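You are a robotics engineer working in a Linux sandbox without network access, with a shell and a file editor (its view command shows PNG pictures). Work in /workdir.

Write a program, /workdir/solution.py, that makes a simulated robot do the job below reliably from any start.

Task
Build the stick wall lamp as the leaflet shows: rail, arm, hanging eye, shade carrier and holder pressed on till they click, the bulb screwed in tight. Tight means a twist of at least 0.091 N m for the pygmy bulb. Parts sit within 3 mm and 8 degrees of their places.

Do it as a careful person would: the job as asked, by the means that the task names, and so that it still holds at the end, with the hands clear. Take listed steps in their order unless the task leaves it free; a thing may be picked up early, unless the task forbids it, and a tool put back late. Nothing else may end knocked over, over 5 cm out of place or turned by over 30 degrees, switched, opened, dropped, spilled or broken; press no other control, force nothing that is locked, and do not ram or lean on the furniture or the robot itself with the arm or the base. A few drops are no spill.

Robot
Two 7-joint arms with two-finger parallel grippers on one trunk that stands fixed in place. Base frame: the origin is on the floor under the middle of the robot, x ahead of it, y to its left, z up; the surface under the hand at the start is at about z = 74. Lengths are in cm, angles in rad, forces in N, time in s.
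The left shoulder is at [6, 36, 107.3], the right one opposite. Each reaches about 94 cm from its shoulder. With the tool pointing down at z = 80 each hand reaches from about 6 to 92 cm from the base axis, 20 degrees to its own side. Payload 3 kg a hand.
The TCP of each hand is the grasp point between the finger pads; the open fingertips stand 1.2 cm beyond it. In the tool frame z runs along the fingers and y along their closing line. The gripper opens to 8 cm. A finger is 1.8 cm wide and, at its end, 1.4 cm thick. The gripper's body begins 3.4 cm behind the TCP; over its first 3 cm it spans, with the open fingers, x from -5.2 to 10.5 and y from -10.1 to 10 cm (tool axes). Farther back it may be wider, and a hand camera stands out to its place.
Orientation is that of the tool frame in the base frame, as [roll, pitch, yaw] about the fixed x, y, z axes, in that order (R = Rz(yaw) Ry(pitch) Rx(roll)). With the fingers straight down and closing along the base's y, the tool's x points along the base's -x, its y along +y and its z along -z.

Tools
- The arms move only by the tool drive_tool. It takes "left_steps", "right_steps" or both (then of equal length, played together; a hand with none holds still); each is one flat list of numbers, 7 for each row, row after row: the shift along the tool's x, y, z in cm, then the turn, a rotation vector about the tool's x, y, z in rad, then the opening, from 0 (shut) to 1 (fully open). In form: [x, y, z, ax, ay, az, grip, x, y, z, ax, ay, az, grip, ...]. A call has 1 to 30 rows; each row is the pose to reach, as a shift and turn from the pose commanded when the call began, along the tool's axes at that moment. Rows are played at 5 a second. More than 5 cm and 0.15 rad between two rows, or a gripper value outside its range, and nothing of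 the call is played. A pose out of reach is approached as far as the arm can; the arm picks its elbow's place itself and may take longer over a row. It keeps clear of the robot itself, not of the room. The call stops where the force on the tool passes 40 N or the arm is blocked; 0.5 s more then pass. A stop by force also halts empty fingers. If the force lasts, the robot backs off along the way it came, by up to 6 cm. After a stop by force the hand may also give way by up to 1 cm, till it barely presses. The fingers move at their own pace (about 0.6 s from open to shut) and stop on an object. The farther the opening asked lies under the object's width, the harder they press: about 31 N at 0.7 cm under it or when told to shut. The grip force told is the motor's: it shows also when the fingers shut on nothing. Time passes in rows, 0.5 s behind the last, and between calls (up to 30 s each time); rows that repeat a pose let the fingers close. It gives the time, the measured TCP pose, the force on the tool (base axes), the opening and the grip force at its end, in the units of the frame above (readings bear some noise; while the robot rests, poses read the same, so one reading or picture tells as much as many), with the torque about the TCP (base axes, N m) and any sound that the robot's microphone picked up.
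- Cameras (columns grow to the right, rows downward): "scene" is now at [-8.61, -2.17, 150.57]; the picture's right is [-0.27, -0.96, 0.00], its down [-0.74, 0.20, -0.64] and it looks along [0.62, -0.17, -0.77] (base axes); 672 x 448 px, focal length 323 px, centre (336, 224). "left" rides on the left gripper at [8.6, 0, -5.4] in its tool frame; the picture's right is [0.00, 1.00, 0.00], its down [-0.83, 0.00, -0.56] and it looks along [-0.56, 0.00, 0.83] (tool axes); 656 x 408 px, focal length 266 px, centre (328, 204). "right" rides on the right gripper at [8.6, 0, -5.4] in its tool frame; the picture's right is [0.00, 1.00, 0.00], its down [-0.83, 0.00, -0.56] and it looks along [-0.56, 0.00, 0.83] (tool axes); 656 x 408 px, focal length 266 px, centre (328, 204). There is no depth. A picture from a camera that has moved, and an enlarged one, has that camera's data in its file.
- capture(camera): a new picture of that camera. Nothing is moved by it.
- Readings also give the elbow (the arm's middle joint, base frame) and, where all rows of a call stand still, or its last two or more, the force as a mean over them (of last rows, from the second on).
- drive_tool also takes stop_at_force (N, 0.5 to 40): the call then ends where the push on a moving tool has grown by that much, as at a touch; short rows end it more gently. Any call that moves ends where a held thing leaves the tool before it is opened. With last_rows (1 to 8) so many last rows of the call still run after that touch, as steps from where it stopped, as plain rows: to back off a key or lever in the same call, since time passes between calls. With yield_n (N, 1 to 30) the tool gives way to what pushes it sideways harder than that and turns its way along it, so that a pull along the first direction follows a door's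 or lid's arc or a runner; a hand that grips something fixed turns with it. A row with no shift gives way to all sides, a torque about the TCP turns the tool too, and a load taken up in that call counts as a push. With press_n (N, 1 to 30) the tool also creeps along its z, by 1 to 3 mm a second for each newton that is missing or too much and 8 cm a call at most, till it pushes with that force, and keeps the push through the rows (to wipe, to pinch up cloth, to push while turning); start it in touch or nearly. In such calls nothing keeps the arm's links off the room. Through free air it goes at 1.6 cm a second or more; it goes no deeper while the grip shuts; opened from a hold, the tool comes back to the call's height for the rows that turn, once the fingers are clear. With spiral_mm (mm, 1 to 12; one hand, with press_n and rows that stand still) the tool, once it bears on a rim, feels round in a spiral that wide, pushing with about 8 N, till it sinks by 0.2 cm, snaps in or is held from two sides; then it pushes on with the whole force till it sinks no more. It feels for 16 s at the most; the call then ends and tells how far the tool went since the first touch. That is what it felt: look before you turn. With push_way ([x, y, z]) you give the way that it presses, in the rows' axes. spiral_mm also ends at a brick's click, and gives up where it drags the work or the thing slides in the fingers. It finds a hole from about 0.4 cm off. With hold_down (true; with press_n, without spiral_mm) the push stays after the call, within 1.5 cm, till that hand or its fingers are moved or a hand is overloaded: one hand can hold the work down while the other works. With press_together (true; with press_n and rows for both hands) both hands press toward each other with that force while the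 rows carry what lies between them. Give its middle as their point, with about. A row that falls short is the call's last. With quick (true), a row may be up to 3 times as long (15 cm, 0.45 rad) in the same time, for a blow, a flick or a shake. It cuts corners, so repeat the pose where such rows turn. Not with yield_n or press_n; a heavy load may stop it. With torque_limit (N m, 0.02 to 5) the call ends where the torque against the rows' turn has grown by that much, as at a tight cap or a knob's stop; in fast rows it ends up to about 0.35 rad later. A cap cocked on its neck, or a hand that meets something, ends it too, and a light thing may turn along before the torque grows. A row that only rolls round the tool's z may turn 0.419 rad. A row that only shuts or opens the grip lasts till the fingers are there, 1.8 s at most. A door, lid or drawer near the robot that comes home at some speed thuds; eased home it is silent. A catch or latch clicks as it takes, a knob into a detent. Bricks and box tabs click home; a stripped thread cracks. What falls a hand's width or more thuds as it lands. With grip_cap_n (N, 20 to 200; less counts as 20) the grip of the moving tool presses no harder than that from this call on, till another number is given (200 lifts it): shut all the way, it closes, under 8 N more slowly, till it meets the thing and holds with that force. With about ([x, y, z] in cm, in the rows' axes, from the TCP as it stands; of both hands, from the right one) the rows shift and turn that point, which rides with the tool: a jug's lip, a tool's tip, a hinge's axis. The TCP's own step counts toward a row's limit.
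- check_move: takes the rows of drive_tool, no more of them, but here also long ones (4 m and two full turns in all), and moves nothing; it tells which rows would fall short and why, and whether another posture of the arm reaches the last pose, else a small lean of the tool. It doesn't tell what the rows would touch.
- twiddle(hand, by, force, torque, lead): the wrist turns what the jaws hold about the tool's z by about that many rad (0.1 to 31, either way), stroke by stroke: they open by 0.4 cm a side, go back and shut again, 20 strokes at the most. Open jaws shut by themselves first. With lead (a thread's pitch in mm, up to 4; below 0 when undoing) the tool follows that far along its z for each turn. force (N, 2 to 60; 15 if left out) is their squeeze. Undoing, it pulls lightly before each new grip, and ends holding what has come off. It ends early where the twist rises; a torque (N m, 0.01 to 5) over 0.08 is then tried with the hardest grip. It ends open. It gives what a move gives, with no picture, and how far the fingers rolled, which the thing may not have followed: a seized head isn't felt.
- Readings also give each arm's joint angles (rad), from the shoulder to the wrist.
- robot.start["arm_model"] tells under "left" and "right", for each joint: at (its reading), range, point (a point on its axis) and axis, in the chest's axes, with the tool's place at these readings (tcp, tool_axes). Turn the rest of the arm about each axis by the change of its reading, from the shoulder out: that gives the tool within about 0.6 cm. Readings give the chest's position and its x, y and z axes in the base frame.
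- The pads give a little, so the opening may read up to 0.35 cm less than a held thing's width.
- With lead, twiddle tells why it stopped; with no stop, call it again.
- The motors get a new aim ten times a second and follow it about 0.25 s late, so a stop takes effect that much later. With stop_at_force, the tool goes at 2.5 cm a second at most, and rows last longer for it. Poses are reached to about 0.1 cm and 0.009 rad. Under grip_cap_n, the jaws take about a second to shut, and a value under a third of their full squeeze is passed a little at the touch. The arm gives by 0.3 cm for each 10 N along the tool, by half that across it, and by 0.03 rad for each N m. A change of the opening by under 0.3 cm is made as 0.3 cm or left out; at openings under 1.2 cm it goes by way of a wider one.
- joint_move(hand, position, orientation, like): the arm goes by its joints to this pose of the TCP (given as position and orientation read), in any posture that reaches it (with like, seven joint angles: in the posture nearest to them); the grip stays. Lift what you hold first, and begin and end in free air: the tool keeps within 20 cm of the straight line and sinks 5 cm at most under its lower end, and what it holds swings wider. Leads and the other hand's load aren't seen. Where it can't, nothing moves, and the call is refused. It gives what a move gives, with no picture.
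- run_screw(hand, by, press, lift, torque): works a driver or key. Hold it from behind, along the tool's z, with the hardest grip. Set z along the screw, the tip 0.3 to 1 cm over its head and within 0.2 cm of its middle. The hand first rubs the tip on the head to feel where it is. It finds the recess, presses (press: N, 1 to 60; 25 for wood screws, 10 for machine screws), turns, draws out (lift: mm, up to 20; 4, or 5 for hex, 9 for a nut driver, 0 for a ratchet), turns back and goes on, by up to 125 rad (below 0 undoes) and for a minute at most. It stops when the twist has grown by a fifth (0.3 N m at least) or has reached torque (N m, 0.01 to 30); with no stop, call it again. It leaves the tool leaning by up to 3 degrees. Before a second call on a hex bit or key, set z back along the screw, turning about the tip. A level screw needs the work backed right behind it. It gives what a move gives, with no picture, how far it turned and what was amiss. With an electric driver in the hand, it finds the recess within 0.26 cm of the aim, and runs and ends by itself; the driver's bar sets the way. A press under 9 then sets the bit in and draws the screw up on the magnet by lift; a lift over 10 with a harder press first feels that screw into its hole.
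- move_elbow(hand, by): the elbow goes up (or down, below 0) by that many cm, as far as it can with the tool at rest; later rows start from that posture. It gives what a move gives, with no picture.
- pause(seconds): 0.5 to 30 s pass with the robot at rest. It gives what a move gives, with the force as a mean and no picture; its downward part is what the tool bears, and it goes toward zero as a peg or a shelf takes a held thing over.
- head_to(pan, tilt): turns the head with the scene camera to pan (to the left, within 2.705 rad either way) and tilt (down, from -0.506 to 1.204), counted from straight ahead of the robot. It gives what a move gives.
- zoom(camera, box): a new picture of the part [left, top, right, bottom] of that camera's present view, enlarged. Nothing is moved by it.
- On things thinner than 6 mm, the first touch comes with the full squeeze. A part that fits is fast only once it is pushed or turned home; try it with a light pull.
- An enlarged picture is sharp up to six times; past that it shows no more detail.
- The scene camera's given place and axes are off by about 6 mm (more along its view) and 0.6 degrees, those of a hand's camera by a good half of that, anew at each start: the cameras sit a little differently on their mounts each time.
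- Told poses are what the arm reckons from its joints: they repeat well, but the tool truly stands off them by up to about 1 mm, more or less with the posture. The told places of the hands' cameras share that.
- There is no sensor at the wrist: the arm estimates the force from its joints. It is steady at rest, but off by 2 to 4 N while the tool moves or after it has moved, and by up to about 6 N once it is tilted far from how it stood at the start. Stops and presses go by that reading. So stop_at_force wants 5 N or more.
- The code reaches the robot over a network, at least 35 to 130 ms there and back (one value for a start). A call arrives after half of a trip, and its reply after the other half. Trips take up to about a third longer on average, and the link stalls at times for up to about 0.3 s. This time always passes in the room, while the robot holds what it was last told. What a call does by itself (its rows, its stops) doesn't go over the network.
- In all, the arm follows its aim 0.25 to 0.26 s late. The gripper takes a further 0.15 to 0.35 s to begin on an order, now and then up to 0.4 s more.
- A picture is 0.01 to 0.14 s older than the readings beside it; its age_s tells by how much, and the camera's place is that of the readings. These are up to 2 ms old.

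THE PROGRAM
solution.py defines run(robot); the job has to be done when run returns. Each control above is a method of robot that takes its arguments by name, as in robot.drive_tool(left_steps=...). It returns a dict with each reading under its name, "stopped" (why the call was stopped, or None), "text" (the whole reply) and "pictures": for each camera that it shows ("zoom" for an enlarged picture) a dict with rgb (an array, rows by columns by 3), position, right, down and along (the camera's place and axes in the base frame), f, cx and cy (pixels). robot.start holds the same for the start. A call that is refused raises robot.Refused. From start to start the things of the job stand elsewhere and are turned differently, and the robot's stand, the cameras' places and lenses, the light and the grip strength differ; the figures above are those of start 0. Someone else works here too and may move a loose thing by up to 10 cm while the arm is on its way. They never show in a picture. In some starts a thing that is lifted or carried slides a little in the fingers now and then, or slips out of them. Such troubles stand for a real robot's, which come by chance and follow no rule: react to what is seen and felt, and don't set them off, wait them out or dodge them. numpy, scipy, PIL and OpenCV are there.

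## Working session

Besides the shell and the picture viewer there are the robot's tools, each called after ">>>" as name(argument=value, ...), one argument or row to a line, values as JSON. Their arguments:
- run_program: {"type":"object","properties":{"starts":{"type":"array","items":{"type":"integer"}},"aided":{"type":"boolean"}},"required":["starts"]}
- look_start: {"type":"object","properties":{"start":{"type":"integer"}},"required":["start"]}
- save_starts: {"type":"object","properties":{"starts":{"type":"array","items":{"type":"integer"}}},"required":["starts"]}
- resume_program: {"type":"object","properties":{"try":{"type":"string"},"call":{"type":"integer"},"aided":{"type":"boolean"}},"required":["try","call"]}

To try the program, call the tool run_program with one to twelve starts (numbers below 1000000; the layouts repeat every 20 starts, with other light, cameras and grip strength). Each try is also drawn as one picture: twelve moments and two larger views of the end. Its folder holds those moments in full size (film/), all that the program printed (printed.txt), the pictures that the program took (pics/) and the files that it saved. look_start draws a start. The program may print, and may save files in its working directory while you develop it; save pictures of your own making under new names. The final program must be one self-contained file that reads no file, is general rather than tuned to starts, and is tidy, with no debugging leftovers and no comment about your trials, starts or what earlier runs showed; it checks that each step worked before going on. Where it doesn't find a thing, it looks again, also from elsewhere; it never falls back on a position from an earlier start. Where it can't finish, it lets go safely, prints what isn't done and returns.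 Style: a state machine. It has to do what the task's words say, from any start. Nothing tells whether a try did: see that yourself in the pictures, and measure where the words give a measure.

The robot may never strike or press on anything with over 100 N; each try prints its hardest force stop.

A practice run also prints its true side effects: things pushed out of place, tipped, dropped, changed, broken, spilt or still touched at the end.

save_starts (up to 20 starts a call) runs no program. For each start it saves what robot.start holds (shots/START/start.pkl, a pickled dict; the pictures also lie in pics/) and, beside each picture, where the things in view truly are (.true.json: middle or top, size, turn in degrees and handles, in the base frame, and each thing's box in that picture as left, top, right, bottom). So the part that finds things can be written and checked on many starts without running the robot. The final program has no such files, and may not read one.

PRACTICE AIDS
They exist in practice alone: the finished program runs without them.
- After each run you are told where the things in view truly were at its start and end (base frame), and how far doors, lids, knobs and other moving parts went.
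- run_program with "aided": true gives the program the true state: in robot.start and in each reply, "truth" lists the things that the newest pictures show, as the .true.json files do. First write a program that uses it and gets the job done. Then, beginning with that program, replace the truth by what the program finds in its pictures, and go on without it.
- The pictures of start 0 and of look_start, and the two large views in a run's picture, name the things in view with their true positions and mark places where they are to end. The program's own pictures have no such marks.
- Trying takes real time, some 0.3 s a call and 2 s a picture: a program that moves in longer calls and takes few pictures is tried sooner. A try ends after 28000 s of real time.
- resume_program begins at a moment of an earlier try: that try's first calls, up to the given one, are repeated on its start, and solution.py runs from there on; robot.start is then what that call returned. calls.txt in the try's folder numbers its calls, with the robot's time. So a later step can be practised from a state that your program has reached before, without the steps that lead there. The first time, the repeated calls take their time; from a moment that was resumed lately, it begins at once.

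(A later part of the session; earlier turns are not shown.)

```bash
cd /workdir && cat src/c_fit.py src/d_board.py
```

```text
# ---------------------------------------------------------------------------- fitting shapes to pictures

CHANCE = 0.3        # the share of a shape's edges that may match where it is not
SURE = 0.36         # the share from which it counts as seen
CLEAR = 0.5         # the share from which there is no need to look farther


class View:
    """A picture with the pose of its camera, and the solids that may block the sight."""

    def __init__(self, picture, camera, blockers=()):
        self.rgb = np.asarray(picture["rgb"], np.float32)[..., :3]
        self.f, self.centre = picture["f"], np.array([picture["cx"], picture["cy"]], float)
        self.size = np.array(self.rgb.shape[1::-1])
        self.camera, self.blockers = camera, list(blockers)
        self.play = (0,) * 6
        self._maps = {}

    def project(self, points):
        """Pixel coordinates and depths."""
        q = (points - self.camera[:3, 3]) @ self.camera[:3, :3]
        depth = np.maximum(q[..., 2], 1e-3)
        return self.centre + self.f * q[..., :2] / depth[..., None], depth

    def cast(self, pixels, z=0.0):
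        """Where the rays through these pixels meet a level plane."""
        rays = np.c_[(pixels - self.centre) / self.f, np.ones(len(pixels))] @ self.camera[:3, :3].T
        return self.camera[:3, 3] + rays * ((z - self.camera[2, 3]) / np.minimum(rays[:, 2:], -1e-3))

    def shows(self, pixels, margin=3):
        return ((pixels > margin) & (pixels < self.size - margin)).all(-1)

    @staticmethod
    def sample(image, pixels):
        grid = (pixels.reshape(len(pixels), -1, 2) - 0.5).astype(np.float32)
        out = cv2.remap(image, grid, None, cv2.INTER_LINEAR, borderMode=cv2.BORDER_REPLICATE)
        return out.reshape(pixels.shape[:-1] + image.shape[2:])

    def covered(self, solids, margin):
        """Where convex solids show in the picture."""
        mask = np.zeros(self.rgb.shape[:2], np.uint8)
        for corners in solids:
            pixels, depth = self.project(corners)
            if depth.min() > 1:
                cv2.fillConvexPoly(mask, cv2.convexHull(pixels.astype(np.int32)), 1)
        return cv2.dilate(mask, np.ones((2 * margin + 1,) * 2)) > 0

    def green(self):
        """Where the picture has the colour of the board."""
        r, g, b = np.moveaxis(np.log(cv2.GaussianBlur(self.rgb, (0, 0), 0.7) + 5), -1, 0)
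        return (g - r > 0.08) & (g - b > 0.15) & (g - b < 0.6)

    def edge_maps(self, slack):
        """For twelve directions, how clear an edge lies within slack pixels of each pixel."""
        slack = max(1, round(slack))
        if slack not in self._maps:
            blur = max(1.0, 0.3 * slack)
            image = cv2.GaussianBlur(self.rgb, (0, 0), blur)
            gain = (blur + 1.0) / 8 / (image.mean(2, keepdims=True) + 25)
            gx, gy = (cv2.Sobel(image, cv2.CV_32F, *d) * gain for d in ((1, 0), (0, 1)))
            xx, xy, yy = (gx * gx).mean(2), (gx * gy).mean(2), (gy * gy).mean(2)
            disc = cv2.getStructuringElement(cv2.MORPH_ELLIPSE, (2 * slack + 1,) * 2)
            maps = []
            for t in np.arange(12) * PI / 12:
                c, s = np.float32(np.cos(t)), np.float32(np.sin(t))
                across = c * c * xx + 2 * c * s * xy + s * s * yy
                clear = (across / (xx + yy + 1e-9)) ** 4 * across / (across + 0.06 ** 2)
                maps.append(cv2.GaussianBlur(cv2.dilate(clear, disc), (0, 0), 0.5 * slack))
            self._maps[slack] = np.array(maps)
        return self._maps[slack]


@dataclass(eq=False)
class Body:
    """A shape at a pose, which a fit may change by about `play` along and about the axes `axes`."""
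    shape: Shape
    pose: np.ndarray
    play: tuple = (0, 0, 0, 0, 0, 0)
    axes: np.ndarray = None
    support: float = 0.0
    seen: float = 0.0

    @property
    def evidence(self):
        return (self.support - CHANCE) * self.seen

    def near(self, points, distance):
        return self.shape.nearest(apply(inverse(self.pose), points), distance) < distance

    def pivot(self):
        return self.pose @ pose(self.shape.middle) if self.axes is None else self.axes


def visible_edges(view, body, others):
    """Edge points of a body in a view: places, pixels, normals, pixels per cm and lengths."""
    eye = view.camera[:3, 3]
    shape = body.shape
    index = shape.outline(apply(inverse(body.pose), eye))
    points = apply(body.pose, shape.at[index])
    keep = view.shows(view.project(points)[0]) & (points[:, 2] > -0.02)
    for other in (body, *others, *view.blockers):
        back = inverse(other.pose)
        keep[keep] = ~other.shape.hides(apply(back, points[keep]), apply(back, eye))
    index, points = index[keep], points[keep]
    pixels, depth = view.project(points)
    run = (view.project(points + 0.01 * shape.along[index] @ body.pose[:3, :3].T)[0] - pixels) / 0.01
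    scale = view.f / depth
    length = shape.length[index] * np.linalg.norm(run, axis=1) / scale
    return points, pixels, unit(run[:, ::-1] * (1, -1)), scale, length


def nearest_edges(view, pixels, normals, reach):
    """Offset in pixels and clearness of the best edge along each normal."""
    steps = np.arange(-np.ceil(reach) - 4, np.ceil(reach) + 4.1, 0.5)
    sideways = (normals[:, ::-1] * (1, -1))[:, None, None] * np.linspace(-2, 2, 3)[:, None]
    patch = view.sample(view.rgb, (pixels[:, None] + normals[:, None] * steps[:, None])[:, :, None] + sideways)
    profile = patch.mean(2)
    slope = np.sqrt((ndimage.gaussian_filter1d(profile, 2.0, axis=1, order=1) ** 2).mean(2)) * 2
    contrast = 2 * slope / (profile.mean(2) + 25)
    clear = contrast ** 2 / (contrast ** 2 + 0.05 ** 2)
    peak = (slope >= np.roll(slope, 1, 1)) & (slope > np.roll(slope, -1, 1)) & (np.abs(steps) <= reach)
    merit = peak * clear * contrast ** 0.3 * np.exp(-(steps / reach) ** 2)
    rows, k = np.arange(len(pixels)), merit.argmax(1).clip(1, len(steps) - 2)
    before, at, after = (slope[rows, k + d] for d in (-1, 0, 1))
    offset = steps[k] + (0.25 * (before - after) / np.minimum(before - 2 * at + after, -1e-6)).clip(-0.5, 0.5)
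    return offset, clear[rows, k] * peak[rows, k]


def refine(views, bodies, fixed=(), reaches=(0.15, 0.1, 0.06, 0.05)):
    """Moves the bodies, and the cameras if they have play, till the edges match the pictures."""
    play = np.concatenate([item.play for item in (*bodies, *views)]).astype(float)
    free = play > 0
    total = np.zeros(len(play))
    for reach in reaches:
        rows, misses, weights, owners, lengths, slack = [], [], [], [], [], []
        for (v, view), (b, body) in itertools.product(enumerate(views), enumerate(bodies)):
            others = [o for o in (*bodies, *fixed) if o is not body]
            points, pixels, normals, scale, length = visible_edges(view, body, others)
            if not len(points):
                continue
            offset, clear = nearest_edges(view, pixels, normals, max(1.5, reach * np.median(scale)))
            lever = np.c_[normals, -((pixels - view.centre) / view.f * normals).sum(1)] @ view.camera[:3, :3].T
            row = np.zeros((len(points), len(play)))
            for column, axes, sign in ((b, body.pivot(), 1), (len(bodies) + v, view.camera, -1)):
                local = lever @ axes[:3, :3]
                row[:, 6 * column:6 * column + 6] = sign * np.c_[local, np.cross(apply(inverse(axes), points), local)]
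            rows.append(row[:, free])
            misses.append(offset / scale)
            weights.append(clear)
            lengths.append(length)
            slack.append(np.maximum(0.04, 0.8 / scale))
            owners.append(np.full(len(points), b))
        if not rows:
            break
        rows, misses, weights, owners, lengths, slack = map(np.concatenate, (rows, misses, weights, owners, lengths, slack))
        step, left = np.zeros(len(play)), misses
        for _ in range(5):
            w = weights * lengths / 0.03 ** 2 / (1 + (left / (0.35 * reach)) ** 2)
            step[free] = np.linalg.solve(rows.T @ (rows * w[:, None]) + np.diag(play[free] ** -2.0),
                                         rows.T @ (w * misses) - total[free] / play[free] ** 2)
            left = misses - rows @ step[free]
        total += step
        for b, body in enumerate(bodies):
            axes = body.pivot()
            body.pose = axes @ from_vector(step[6 * b:6 * b + 6]) @ inverse(axes) @ body.pose
            mine = owners == b
            body.seen = lengths[mine].sum()
            body.support = (weights * lengths * np.exp(-(left / slack) ** 2))[mine].sum() / max(body.seen, 1.0)
        for v, view in enumerate(views, len(bodies)):
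            view.camera = view.camera @ from_vector(step[6 * v:6 * v + 6])


def search(views, body, moves, slack, fixed=(), keep=3):
    """The best distinct (score, pose) among moves (vectors in the body's pivot axes) by their edges."""
    axes = body.pivot()
    turns = Rotation.from_rotvec(moves[:, 3:]).as_matrix()
    score, least = np.zeros(len(moves)), 0.0
    for view in views:
        points, _, normals, scale, length = visible_edges(view, body, fixed)
        if len(points) < 5:
            continue
        pick = np.searchsorted(np.cumsum(length), (np.arange(200) + 0.5) / 200 * length.sum())
        maps = view.edge_maps(slack * np.median(scale))
        way = np.round(np.arctan2(normals[pick, 1], normals[pick, 0]) / PI * 12).astype(int) % 12
        local = apply(inverse(axes), points[pick]) @ turns.transpose(0, 2, 1) + moves[:, None, :3]
        pixels = view.project(apply(axes, local))[0]
        u, v = np.moveaxis(pixels.clip(0, view.size - 1).astype(int), -1, 0)
        score += np.where(view.shows(pixels, 0), maps[way, v, u], 0.2).mean(1) * length.sum()
        least += CHANCE * length.sum()
    metric = moves * np.r_[1, 1, 1, [np.linalg.norm(body.shape.high - body.shape.low) / 3] * 3]
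    found = []
    while len(found) < keep and score.max() > 0:
        best = score.argmax()
        found.append((score[best] - least, axes @ from_vector(moves[best]) @ inverse(axes) @ body.pose))
        score[np.linalg.norm(metric - metric[best], axis=1) < 2.5 * slack] = 0
    return found


def locate(views, body, ranges, fixed=(), step=0.12):
    """Fits a body that may be off by the given ranges along and about its pivot axes."""
    radius = np.linalg.norm(body.shape.high - body.shape.low) / 2
    while True:
        grids = [span(r, step if k < 3 else step / radius * 1.5) for k, r in enumerate(ranges)]
        if np.prod([len(g) for g in grids]) < 12000:
            break
        step *= 1.15
    starts = search(views, body, lattice(*grids), 0.6 * step, fixed) or [(0, body.pose)]
    trials = [Body(body.shape, start, body.play, body.axes) for _, start in starts]
    for trial in trials:
        refine(views, [trial], fixed, (1.3 * step, 0.12, 0.08, 0.05))
    enough = 0.6 * max(trial.seen for trial in trials)
    return max(trials, key=lambda trial: trial.support * min(trial.seen, enough))


# ---------------------------------------------------------------------------- the board and what is on it

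BOARD = np.array([37.0, 15.0])      # half its length and width
TABLE_Z, BOARD_THICKNESS = 74.0, 1.9
BOARD_RIM = Shape([box(-37, 37, -15, 15, -0.015, 0)], step=0.5)
GROUND = Shape(blanks=[box(-37, 37, -15, 15, -9, 0), box(-90, 90, -60, 60, -20, -BOARD_THICKNESS)])
VOXEL = 0.3


def camera_pose(picture):
    u, _, v = np.linalg.svd(np.array([picture["right"], picture["down"], picture["along"]], float).T)
    m = pose(picture["position"])
    m[:3, :3] = u @ v
    return m


def find_board(picture):
    """The rough pose of the board in the base frame, or None if it is not wholly in the picture."""
    view = View(picture, camera_pose(picture))
    mask = cv2.morphologyEx(view.green().astype(np.uint8), cv2.MORPH_OPEN, np.ones((3, 3)))
    count, labels, stats, _ = cv2.connectedComponentsWithStats(mask)
    if count < 2:
        return None
    rows, columns = np.nonzero(labels == 1 + stats[1:, cv2.CC_STAT_AREA].argmax())
    z = TABLE_Z + BOARD_THICKNESS
    points = view.cast(np.c_[columns, rows] + 0.5, z)[:, :2].astype(np.float32)
    centre, sides, angle = cv2.minAreaRect(points)
    if np.abs(np.sort(sides)[::-1] - 2 * BOARD).max() > 3.5:
        return None
    yaw = np.radians(angle if sides[0] > sides[1] else angle + 90)
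    return flat(*centre, z, yaw % PI - PI)


def grid_lines(view, reach):
    """Points of the board's grid, with the pixels at which they show and the lines' normals there."""
    across = lattice(np.arange(-35, 36, 2.0), np.arange(-13.5, 14, 1.0), [0.0])
    along = lattice(np.arange(-34.5, 35, 1.0), np.arange(-14, 15, 2.0), [0.0])
    points = np.vstack([across, along])
    ways = np.repeat([(0, 1.0, 0), (1.0, 0, 0)], [len(across), len(along)], axis=0)
    pixels, depth = view.project(points)
    keep = view.shows(pixels, 8) & (depth > 3)
    points, ways, pixels = points[keep], ways[keep], pixels[keep]
    if len(points) < 50:
        return points, pixels, pixels
    run = view.project(points + 0.3 * ways)[0] - pixels
    normals = unit(run[:, ::-1] * (1, -1))
    scale = 10 * np.abs(((view.project(points + 0.1 * ways[:, [1, 0, 2]])[0] - pixels) * normals).sum(1))
    steps = span(reach + 0.25, 0.02)
    patch = (pixels[:, None] + normals[:, None] * np.outer(scale, steps)[..., None])[:, :, None]
    patch = patch + run[:, None, None] * np.linspace(-1, 1, 7)[:, None]
    width = max(0.05, 0.8 / np.median(scale)) / 0.02
    profile = view.sample(np.log(view.rgb.sum(2) + 10), patch).mean(2).astype(float)
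    ridge = -ndimage.gaussian_filter1d(profile, width, axis=1, order=2, mode="nearest", truncate=6) * width ** 2
    rows, k = np.arange(len(points)), ridge[:, 12:-12].argmax(1) + 12
    before, at, after = (ridge[rows, k + d] for d in (-1, 0, 1))
    offset = steps[k] + 0.01 * (before - after) / np.minimum(before - 2 * at + after, -1e-9)
    clean = view.sample(cv2.erode(view.green().astype(np.float32), np.ones((3, 3))), patch).min((1, 2)) > 0.5
    good = clean & (at > 0.008) & (at >= np.maximum(before, after)) & (scale > 3.5)
    return points[good], (pixels + normals * (offset * scale)[:, None])[good], normals[good]


def register(view, rough):
    """Corrects a wide view's camera pose by the board's rim and grid.  Tells whether that worked."""
    mask = np.repeat(view.green()[..., None] * 200.0, 3, axis=2)
    outline = View({"rgb": mask, "f": view.f, "cx": view.centre[0], "cy": view.centre[1]}, view.camera, view.blockers)
    rim = Body(BOARD_RIM, np.eye(4), (2, 2, 0.5, 0.005, 0.005, 0.05))
    if rough:
        moves = lattice(span(3.6, 0.3), span(3, 0.3), [0], [0], [0], span(0.04, 0.01))
        found = search([outline], rim, moves, 0.4, keep=1)
        if not found:
            return False
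        rim.pose = found[0][1]
    refine([outline], [rim], reaches=(1.2, 0.8, 0.5))
    view.camera = inverse(rim.pose) @ view.camera
    for reach in (0.7, 0.4, 0.2):
        points, pixels, normals = grid_lines(view, reach)
        if len(points) < 150:
            return False
        start = view.camera

        def misses(change):
            view.camera = start @ from_vector(change)
            return ((view.project(points)[0] - pixels) * normals).sum(1)

        left = misses(least_squares(misses, np.zeros(6), loss="soft_l1", f_scale=0.3).x)
    return np.median(np.abs(left)) < 0.4


def calibrate(told, true, board):
    """The board's pose in the base frame and the camera's offset, from told and true camera poses."""
    def misses(x):
        each = [to_vector(inverse(board @ from_vector(x[:6]) @ b) @ a @ from_vector(x[6:])) for a, b in zip(told, true)]
        return np.r_[(np.array(each) / ((0.04,) * 3 + (0.001,) * 3)).ravel(), x[6:] / ((0.4,) * 3 + (0.006,) * 3)]

    fit = least_squares(misses, np.zeros(12), loss="soft_l1")
    return board @ from_vector(fit.x[:6]), from_vector(fit.x[6:]), np.abs(fit.fun).max()


def carve(views):
    """A voxel map over the board: 1 where a thing may be, 0 where the board shows through."""
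    axes = span(BOARD[0], VOXEL), span(BOARD[1], VOXEL), (np.arange(40) + 0.5) * VOXEL
    points = lattice(*axes)
    free, hidden = np.zeros(len(points), bool), np.zeros(len(points), int)
    for view in views:
        pixels, depth = view.project(points)
        index = np.nonzero(view.shows(pixels) & (depth > 3))[0]
        u, v = pixels[index].astype(int).T
        green = cv2.erode(view.green().astype(np.uint8), np.ones((2, 2)))[v, u] > 0
        free[index[green]] = True
        hidden[index] += (np.abs(view.cast(pixels[index])[:, :2]) < BOARD - 0.3).all(1)
    return np.where(free, 0, np.where(hidden > 1, 1, 0.3)).astype(np.float32).reshape([len(a) for a in axes])


def match(volume, shape, rest, keep=4):
    """The best (score, pose) of a shape in the voxel map, lying as `rest` has it and turned any way."""
    corners = apply(rest, np.vstack(shape.corners))
    centre = np.r_[(corners.min(0) + corners.max(0))[:2] / 2, 0]
    radius = np.linalg.norm((corners - centre)[:, :2], axis=1).max()
    low, high = corners.min(0) - 1.2, corners.max(0) + 1.2
    low[2], high[2] = 0.1, min(high[2], volume.shape[2] * VOXEL - 0.01)
    cloud = np.random.default_rng(0).uniform(low, high, (6000, 3))
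    distance = shape.distance(apply(inverse(rest), cloud))
    inner, outer = cloud[distance < 0][:120], cloud[(distance > 0.5) & (distance < 1.2)]
    shaded = sum(shape.hides(apply(inverse(rest), outer - np.outer(outer[:, 2] + 0.1, way)),
                             apply(inverse(rest), 1e4 * np.array(way))).astype(int)
                 for way in ((0, 0, 1), (0.7, 0, 1), (-0.7, 0, 1), (0, 0.7, 1), (0, -0.7, 1)))
    outer = outer[shaded < 3][:200]
    weights = np.r_[np.full(len(inner), 1 / len(inner)), np.full(len(outer), -1 / len(outer))].astype(np.float32)
    pad = int((radius + 2) / VOXEL) + 2
    layers = np.ascontiguousarray(np.pad(volume, ((pad, pad), (pad, pad), (0, 0))).transpose(2, 0, 1))
    nx, ny = volume.shape[:2]
    best, best_yaw = np.full((nx, ny), -1, np.float32), np.zeros((nx, ny))
    for yaw in np.linspace(0, 2 * PI, 4 * int(np.ceil(PI * radius / 0.9)), endpoint=False):
        cells = apply(flat(0, 0, 0, yaw), np.vstack([inner, outer]) - centre) / VOXEL + (pad + 0.5, pad + 0.5, 0)
        score = np.zeros((nx, ny), np.float32)
        for (i, j, k), weight in zip(cells.astype(int), weights):
            score += weight * layers[k, i:i + nx, j:j + ny]
        best_yaw[score > best] = yaw
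        best = np.maximum(best, score)
    found = []
    for _ in range(keep):
        i, j = np.unravel_index(best.argmax(), best.shape)
        at = flat((i - nx // 2) * VOXEL, (j - ny // 2) * VOXEL, 0, best_yaw[i, j])
        found.append((float(best[i, j]), at @ pose(-centre) @ rest))
        best[max(0, i - 7):i + 8, max(0, j - 7):j + 8] = -1
    return found


def fit_level(views, shape, at, reach, turn=0.4, fixed=()):
    """The best fit of a shape that has been shifted and turned on the level."""
    body = Body(shape, at, (1, 1, 0.03, 0, 0, 0.2), pose(apply(at, shape.middle)))
    turn = min(turn, 2 * reach / np.linalg.norm(np.ptp(apply(at, shape.bounds()), axis=0)[:2]))
    return locate(views, body, (reach, reach, 0, 0, 0, turn), fixed)


def find_standing(views, volume, shape, height, flips):
    """(merit, fit) of an upright shape wherever the voxel map may hold it."""
    found, middle = match(volume, shape, flat(0, 0, height)), pose(shape.middle)
    for score, at in found:
        if score > found[0][0] - 0.2:
            fits = [fit_level(views, shape, at @ middle @ flat(0, 0, 0, flip) @ inverse(middle), 0.5) for flip in flips]
            best = max(fits, key=lambda fit: fit.support)
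            log('  standing %.2f %.2f/%.0f' % (score, best.support, best.seen), to_vector(best.pose)[[0, 1, 5]])
            if best.support > SURE:
                yield score + best.support, best
```

```bash
cd /workdir && cat src/d_fallen.py src/d_scene.py src/e_plan.py
```

```text
# ---------------------------------------------------------------------------- parts that lie any way up

FREE_PLAY = (1, 1, 1, 0.3, 0.3, 0.3)


def oddness(views, bodies, plate):
    """Points on the board, the plate and the table, and a map of where something shows that is none of the bodies."""
    xs, ys = span(BOARD[0] + 14, 0.4), span(BOARD[1] + 12, 0.4)
    points = lattice(xs, ys, [0.0])
    outside = (np.abs(points[:, :2]) - BOARD).max(1)
    off_plate = (np.abs(apply(inverse(plate), points)[:, :2]) - PLATE.shape.high[:2]).max(1)
    points[:, 2] = np.select([outside > 0, off_plate < 0], [-BOARD_THICKNESS, 0.6], 0)
    slab = [apply(plate, PLATE.shape.source[2][0])]
    solids = [apply(body.pose, c) for body in bodies for c in body.shape.corners if np.ptp(c[:, 1]) < 10]
    total, count = np.zeros(len(points)), np.zeros(len(points))
    for view in views:
        def at(image, shift=(0, 0, 0)):
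            return view.sample(image.astype(np.float32), view.project(points + shift)[0].reshape(len(xs), -1, 2)).ravel()

        pixels, depth = view.project(points)
        known = view.shows(pixels) & (depth > 3) & (depth < 50) & (at(view.covered(solids, 3)) < 0.5)
        for blocker in view.blockers:
            known &= ~blocker.shape.hides(*(apply(inverse(blocker.pose), p) for p in (points, view.camera[:3, 3])))
        light = np.log(cv2.GaussianBlur(view.rgb.mean(2), (0, 0), 0.8) + 20)
        along, across = (np.abs(at(light, 0.2 * way) - at(light, -0.2 * way)) for way in (plate[:3, 1], plate[:3, 0]))
        bare = (outside < -0.4) & (at(view.covered(slab, 3)) < 0.5)
        odd = np.select([bare, off_plate < -0.7, outside > 2.0],
                        [1 - at(view.green(), 0.3 * Z), np.clip(along / 0.12 - 0.3, 0, 1),
                         0.7 * np.clip(np.hypot(along, across) / 0.15 - 0.3, 0, 1)], np.nan)
        known &= ~np.isnan(odd)
        total[known] += odd[known]
        count[known] += 1
    return points, ndimage.gaussian_filter((total / np.maximum(count, 2)).reshape(len(xs), -1), 1.0) ** 2


def odd_spots(points, odd, radius, near, keep=5):
    """The places where a thing of this size is most likely, if it was last seen near a point."""
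    merit = ndimage.gaussian_filter(odd, radius).ravel()
    merit *= (points[:, 1] < BOARD[1] + 7) / (1 + (np.linalg.norm(points[:, :2] - near[:2], axis=1) / 20) ** 2)
    picture_of('odd', odd)
    spots = []
    for _ in range(keep):
        spots.append(points[merit.argmax()])
        merit[np.linalg.norm(points - spots[-1], axis=1) < max(4.0, radius)] = 0
    return spots


def best_twin(views, body, fixed):
    """The best fit among the poses in which the body fills nearly the same box."""
    shape = body.shape
    size, middle = shape.high - shape.low, pose(shape.middle)
    trials = [Body(shape, body.pose @ middle @ pose(turn=turn.as_rotvec()) @ inverse(middle), FREE_PLAY)
              for turn in Rotation.create_group("O") if np.abs(np.abs(turn.apply(size)) - size).max() < 0.2]
    for trial in trials:
        refine(views, [trial], fixed, (0.2, 0.12, 0.08, 0.05))
    return max(trials, key=lambda trial: trial.evidence)


def overlaps(body, others):
    """Whether the body would sink into the ground or lie inside other things.  Empty stands may take it in."""
    shape = body.shape
    core = apply(body.pose, [(c + 2 * corners.mean(0)) / 3 for corners in shape.corners for c in corners])
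    inside = np.zeros(len(core), bool)
    for other in others:
        if len(other.shape.at):
            inside |= other.shape.distance(apply(inverse(other.pose), core)) < -0.05
    return inside.mean() > 0.3 or GROUND.nearest(apply(body.pose, shape.wire), 0.1) < -0.4


def find_fallen(views, kind, spot, reach, fixed):
    """The best fit of a part that lies about a spot: its place and turn first, then its height and lean.

    Seen from above, the place does not hang on the height; a part that stands shows better from the sides."""
    def steepness(view):
        eye = view.camera[:3, 3]
        hidden = any(b.shape.hides(*(apply(inverse(b.pose), p) for p in ([spot + 3 * Z], eye)))[0] for b in fixed)
        return unit(eye - spot)[2] - hidden

    shape, top = kind.shape, max(views, key=steepness)
    outlines = []
    for up in kind.rests:
        rest = aligning(up, Z) @ pose(-shape.middle)
        rest = raised(rest, -apply(rest, np.vstack(shape.corners))[:, 2].min())
        stands = apply(rest, shape.wire)[:, 2].max() > 4
        for some, heights, slack in [([top], [0], 0.2), (views, [0, 0.5], 0.25)][:2 if stands else 1]:
            shifts = lattice(span(reach, 1.25 * slack), span(reach, 1.25 * slack), heights, *[[0]] * 3)
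            found = []
            for yaw in np.linspace(0, 2 * PI, int(2.6 * shape.radius / slack), endpoint=False):
                found += search(some, Body(shape, flat(*spot, yaw) @ rest, axes=pose(spot)), shifts, slack, keep=2)
            outlines += sorted(found, key=lambda outline: -outline[0])[:12]
    step = 0.4 / shape.radius
    leans = lattice([0], [0], span(1.25, 0.25), span(0.4, step), span(0.4, step), [0])
    starts = []
    for _, at in outlines:
        middle = apply(at, shape.middle)
        sight = pose(middle) @ aligning(Z, top.camera[:3, 3] - middle)
        starts += search(views, Body(shape, at, axes=sight), leans, 0.2, fixed, keep=1)
    fits = [Body(shape, at, FREE_PLAY) for _, at in sorted(starts, key=lambda start: -start[0])]
    fits = [fit for fit in fits if not overlaps(fit, fixed)][:16]
    for fit in fits:
        refine(views, [fit], fixed, (0.35, 0.25, 0.15, 0.1, 0.06))
    fits = sorted((fit for fit in fits if not overlaps(fit, fixed)), key=lambda fit: -fit.evidence)[:4]
    fits += [locate(views, fit, (0.3,) * 3 + (0.45 / shape.radius,) * 3, fixed) for fit in fits]
    return max((fit for fit in fits if not overlaps(fit, fixed)), key=lambda fit: fit.evidence, default=None)


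# ---------------------------------------------------------------------------- what is known of the work

LEAFLET = Shape(blanks=[np.vstack([box(-60, 60, 0, 40, -2, -2), box(-60, 60, 8.4, 40, 26, 26)])])    # wherever it stands


@dataclass(eq=False)
class Item:
    """A part that lies about, on its stand or not."""
    kind: Kind
    pose: np.ndarray
    stored: bool

    def body(self):
        return Body(self.kind.stored if self.stored else self.kind.shape, self.pose)

    def fitted(self, views, reach, fixed=()):
        return fit_level(views, self.body().shape, self.pose, reach, min(0.4, PI / self.kind.turns), fixed)


@dataclass(eq=False)
class Scene:
    plate: np.ndarray = None                       # the pose of the back plate
    lamp: Shape = PLATE.shape                      # the plate with all that is on it
    placed: dict = field(default_factory=dict)     # for the steps that are done, the part's pose on the plate
    items: list = field(default_factory=list)
    stands: list = field(default_factory=list)     # the stands that are empty
    background: np.ndarray = 0.0                   # what looked odd while all parts were on their stands
    last_seen: np.ndarray = field(default_factory=lambda: np.zeros(3))

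    @property
    def undone(self):
        return [step for step in range(len(STEPS)) if step not in self.placed]

    @property
    def kind(self):
        return STEPS[self.undone[0]][0]

    @property
    def home(self):
        return self.plate @ pose(STEPS[self.undone[0]][1])

    def homes(self):
        return [self.home @ flat(0, 0, 0, 2 * PI * k / self.kind.turns) for k in range(self.kind.turns)]

    def nearest_home(self, at):
        return min(self.homes(), key=lambda home: apart(home, at)[1])

    def built(self, steps):
        """The plate with the parts of these steps.  Braces may lean, so their edges are left out."""
        groups = [list(group) for group in PLATE.shape.source]
        for step in steps:
            kind = STEPS[step][0]
            more = [[apply(self.placed[step], solid) for solid in group] for group in kind.shape.source]
            for group, added in zip(groups, ([], [], more[0], []) if kind is BRACE else more):
                group += added
        return Shape(*groups)

    def note(self, step, at):
        """Notes where a step's part sits on the plate, or with None that it does not."""
        self.placed = {k: m for k, m in {**self.placed, step: at}.items() if m is not None}
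        self.lamp = self.built(self.placed)

    def lacks(self, kind):
        """Whether a part of this kind is neither on the lamp nor known to lie about."""
        return sum(STEPS[step][0] is kind for step in self.undone) > sum(item.kind is kind for item in self.items)

    def remove(self, item):
        self.items.remove(item)
        self.last_seen = item.pose[:3, 3]
        if item.stored:
            self.stands.append(Body(Shape(blanks=item.kind.stand), item.pose))

    def bodies(self, but=None):
        bodies = [item.body() for item in self.items if item is not but] + self.stands
        if but is not None and but.stored:
            bodies.append(Body(Shape(blanks=but.kind.stand), but.pose))
        return bodies + ([] if self.plate is None else [Body(self.lamp, self.plate)])

    def obstacles(self, but=None):
        """The bodies with the board, the table and the leaflet, which stands behind the board and all parts."""
        behind = max([BOARD[1] + 1, *(apply(item.pose, item.kind.shape.wire)[:, 1].max() + 1 for item in self.items)])
        return [Body(GROUND, np.eye(4)), Body(LEAFLET, flat(0, behind)), *self.bodies(but)]

    def fit_lamp(self, views, reach, about, fixed=(), shape=None):
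        """The lamp's best fit to the views, which show it about the given point, and farther off if need be."""
        level = flat(*self.plate[:2, 3], 0, yaw_of(self.plate))
        lamp = Body(shape or self.lamp, level, (1, 1, 0.1, 0.003, 0.003, 0.2), pose(about))
        best = locate(views, lamp, (reach, reach, 0, 0, 0, reach / 8), fixed)
        if best.support < CLEAR:
            best = max(best, locate(views, lamp, (1.5, 1.5, 0, 0, 0, 0.15), fixed), key=lambda fit: fit.evidence)
        return best

    def fit_region(self):
        """Points that bound what has to be seen to fit the present part."""
        r = self.kind.sight
        return apply(self.home, box(-4, 3, -2, 2, 0, 11) if self.kind is ARM else box(-r, r, -r / 2, r / 2, -1, 3.5))


def clearance(shape, at, bodies, limit):
    """How far a shape at a pose keeps from the bodies, up to a limit; zero or less if it meets one."""
    for body in bodies:
        there = inverse(body.pose) @ at
        if np.linalg.norm(apply(there, shape.middle) - body.shape.middle) < shape.radius + body.shape.radius + limit:
            limit = body.shape.nearest(apply(there, shape.wire), limit)
            if limit > 0:
                limit = shape.nearest(apply(inverse(there), body.shape.wire), limit)
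            if limit <= 0:
                break
    return limit
# ---------------------------------------------------------------------------- choosing grasps

STAND_OFF = 13.0     # from how far a hand comes straight in to a part that the other one holds


@dataclass(eq=False)
class Grasp:
    pose: np.ndarray     # the tool in the part's frame
    width: float         # the fingers' gap on the part
    opening: float       # their gap before
    cost: float = 0.0


@dataclass(eq=False)
class Hold:
    """A hand that has the part in a grasp, with the part at a pose."""
    hand: Hand
    grasp: Grasp
    at: np.ndarray
    cost: float = 0.0

    @property
    def tool(self):
        return self.at @ self.grasp.pose


@dataclass(eq=False)
class Plan:
    """How a part is picked up and put in; if the hands differ, where one gives it to the other.

    Without a seat the part is only laid where there is more room."""
    pick: Hold
    seat: Hold = None
    meeting: np.ndarray = None


def closing_lines(item):
    """Directions across a round part's axis, the first of them level."""
    up = item.pose[2, :3]
    first = np.arctan2(up[0], -up[1]) if abs(up[2]) < 0.98 else PI / 2
    return [np.array([np.cos(t), np.sin(t), 0]) for t in first + np.arange(8) * PI / 8]


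def fitting_grasps(item):
    """The grasps in which a part can be put into its place."""
    kind = item.kind
    first = np.arctan2(*closing_lines(item)[0][1::-1]) - PI / 2 if kind.round else 0.0
    grasps = []
    for (rank, (x, y, z)), k, lean in itertools.product(enumerate(kind.grips), range(kind.sides), span(kind.lean, 0.15)):
        lowest = 0.25 + 0.92 * abs(np.sin(lean)) + 1.2 * np.cos(lean)       # the fingertips stay over the part's foot
        tool = tool_pose((x, y, max(z, lowest)), first + 2 * PI * k / kind.sides, lean)
        cost = 1.5 * abs(lean) + 2 * lean ** 2 + 2.5 * (rank > 0)
        grasps.append(Grasp(tool, kind.width, min(OPEN, kind.width + 2 * kind.room), cost))
    return grasps


def other_grasps(item):
    """Grasps from above at those of the part's pinches that lie about level."""
    shape, up = item.kind.shape, item.pose[2, :3]
    outline = shape.at[::max(1, len(shape.at) // 300)]
    grasps = []
    pinches = [(point, side * unit(np.array(line, float)), width) for point, given, width in item.kind.pinches
               for line in (closing_lines(item) if given is None else [given]) for side in (1, -1)]
    for point, line, width in pinches:
        if abs(line @ up) > 0.6:
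            continue
        for lean, aside, depth in itertools.product(span(0.9, 0.3), (0, 0.5, -0.5), (0, 0.45, 0.8, 1.05)):
            tool = axes_at(point, line, -up) @ pose(turn=lean * Y) @ pose((aside, 0, -depth))
            local = apply(inverse(tool), outline)
            beside = (np.abs(local[:, 0]) < 1.1) & (local[:, 2] < 1.2) & (np.abs(local[:, 1]) > width / 2 + 0.2)
            if not beside.any() and PALM.nearest(local, 0.3) >= 0.3:
                cost = 1 + 1.5 * depth ** 2 + abs(aside)
                grasps += [Grasp(tool, width, min(OPEN, width + spare), cost + 1 / spare) for spare in (1.2, 0.6)]
    return grasps


def tightness(grasp, way, bodies):
    """A cost for how closely the open hand passes things at these tool poses; infinite if it would meet them.

    The fingertips may come down to what the part lies on."""
    room = 1.5
    for tool in way:
        if clearance(fingers_shape(grasp.opening), raised(tool, 0.22), bodies, 0.2) < 0.14:
            return np.inf
        room = clearance(PALM, tool, bodies, room)
        if room < 0.25:
            return np.inf
    return 3 * (1.5 - room)


def feasible(holds, way, bodies):
    """Those of the holds that have room along a way and are within reach, cheapest first."""
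    costs = {}
    for hold in holds:
        key = (hold.grasp.opening, *hold.tool.round(2).ravel())
        if key not in costs:
            costs[key] = tightness(hold.grasp, way(hold.tool), bodies)
        hold.cost += hold.grasp.cost + costs[key] + 0.25 * abs(hold.hand.swing(hold.tool) - 0.8)
    for hand in {hold.hand for hold in holds}:
        mine = [hold for hold in holds if hold.hand is hand and hold.cost < np.inf]
        for hold, strain in zip(mine, hand.strain([hold.tool for hold in mine])):
            hold.cost += 0.3 * strain
    return sorted((hold for hold in holds if hold.cost < np.inf), key=lambda hold: hold.cost)


def picks(hands, item, grasps):
    bodies = hands[0].scene.obstacles(item)
    holds = [Hold(hand, grasp, item.pose, 2.0 * (hand.sign * item.pose[0, 3] > 0) + 2 * (1 + down))
             for grasp in grasps for down in [(item.pose @ grasp.pose)[2, 2]] if down < -0.45 for hand in hands]
    return feasible(holds, lambda tool: [backed(tool, back) for back in (0, 2, 4.5)], bodies)


def seats(hands, item, grasps):
    scene = hands[0].scene
    homes = scene.homes()
    holds = [Hold(hand, grasp, min(homes, key=lambda home: abs(hand.swing(home @ grasp.pose) - 0.8)))
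             for grasp in grasps for hand in hands]
    return feasible(holds, lambda tool: [raised(tool, up) for up in (0, 2, 4)], scene.obstacles(item))


def pass_each_other(a, b):
    """Whether either hand can come and go while the other holds the part."""
    if a.pose[:3, 2] @ b.pose[:3, 2] > 0.3:
        return False
    for moving, still in ((a, b), (b, a)):
        other = [Body(hand_shape(still.width), still.pose)]
        for back in (0, 1.5, 3, 6, 9):
            if clearance(hand_shape(moving.opening), backed(moving.pose, back), other, 0.3) < 0.25:
                return False
    return True


def meetings(giver, taker, shape):
    """Poses of the part over the board at which both hands hold it with ease, the best first."""
    turns = Rotation.random(1500, random_state=0).as_matrix()
    giving, taking = (turns @ hold.grasp.pose[:3, 2] for hold in (giver, taker))
    uncrossed = giver.hand.sign * unit(giving - taking)[:, 0] > 0.5
    turns = turns[(giving[:, 2] < 0.1) & (taking[:, 2] < 0.1) & uncrossed]
    places = lattice((-17, -4, 15), (-7,), (15, 22, 32))
    poses = np.tile(np.eye(4), (len(places), len(turns), 1, 1))
    poses[..., :3, :3] = turns
    poses[..., :3, 3] = places[:, None] - turns @ shape.middle
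    poses = poses.reshape(-1, 4, 4)
    if not len(poses):
        return
    solved = [hold.hand.solve(poses @ hold.grasp.pose) for hold in (giver, taker)]
    cost = solved[0][1] + solved[1][1] + 0.15 * poses[:, 2, 3]
    bodies = giver.hand.scene.obstacles()

    def has_room(hold, angles, at):
        tools = [backed(at @ hold.grasp.pose, back) for back in (0, STAND_OFF / 2, STAND_OFF)]
        joints = apply(inverse(hold.hand.board), hold.hand.arm.forward(angles[None])[2][0, 3:])
        return (all(clearance(hand_shape(OPEN), tool, bodies, 3) >= 3 for tool in tools)
                and not any(body.near(joints, 9) for body in bodies) and hold.hand.strain(tools[-1:])[0] < np.inf)

    for k in np.argsort(cost)[:min(150, np.isfinite(cost).sum())]:
        if all(has_room(hold, angles[k], poses[k]) for hold, (angles, _) in zip((giver, taker), solved)):
            yield poses[k]


def direct_plans(picking, seating):
    by_grasp = {(seat.hand, seat.grasp): seat for seat in seating}
    plans = [Plan(pick, by_grasp[pick.hand, pick.grasp]) for pick in picking if (pick.hand, pick.grasp) in by_grasp]
    return sorted(plans, key=lambda plan: plan.pick.cost + plan.seat.cost + 0.4 * apart(plan.pick.at, plan.seat.at)[1])


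def relay_plans(picking, seating, shape):
    """Plans in which one hand picks the part up and the other takes it over."""
    pairs = sorted(((pick, seat) for pick in picking for seat in seating if pick.hand is not seat.hand),
                   key=lambda pair: pair[0].cost + pair[1].cost)
    passing = (pair for pair in pairs[:20000] if pass_each_other(pair[0].grasp, pair[1].grasp))
    for pick, seat in itertools.islice(passing, 12):
        for meeting in itertools.islice(meetings(pick, seat, shape), 2):
            yield Plan(pick, seat, meeting)


def plans(hands, item):
    """The ways to go on with a part, the simplest first."""
    fitting = fitting_grasps(item)
    picking, seating = picks(hands, item, fitting), seats(hands, item, fitting)
    yield from direct_plans(picking, seating)[:12]
    picking = sorted(picking + picks(hands, item, other_grasps(item)), key=lambda pick: pick.cost)
    yield from relay_plans(picking, seating, item.kind.shape)
    yield from map(Plan, picking[:12])


def open_places(hand, attitude):
    """Holds in which a hand lays what it has on the board: upright, else as given, else any way that it rests."""
    scene, shape = hand.scene, hand.load.shape
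    grasp = Grasp(inverse(hand.load.pose), hand.gap, min(OPEN, round(hand.gap, 1) + 0.8))
    attitudes = [(np.eye(4), 3 if scene.kind is BULB else -1), (attitude, 0)]
    attitudes += [(aligning(up, Z), 2) for up in scene.kind.rests[1:]]
    holds, bodies = [], scene.bodies()
    for x, y in lattice(span(28, 4), np.arange(-9, 7, 3)):
        for (turned, cost), yaw in itertools.product(attitudes, np.arange(8) * PI / 4):
            at = flat(0, 0, 0, yaw) @ turned
            at = pose(np.r_[x, y, 0] - apply(at, shape.middle)) @ at
            at = raised(at, -apply(at, shape.wire)[:, 2].min())
            hold = Hold(hand, grasp, at, cost + 0.1 * apart(at, hand.held)[0])
            if hold.tool[2, 2] < -0.45 and abs(hand.swing(hold.tool) - 0.8) < 1.2:
                room = clearance(shape, at, bodies, min(6.0, (BOARD + 1 - np.abs(apply(at, shape.wire)[:, :2])).min()))
                hold.cost -= room
                if room > 2.5:
                    holds.append(hold)
    return feasible(holds, lambda tool: [backed(tool, back) for back in (0, 4, 8)], scene.obstacles())
```

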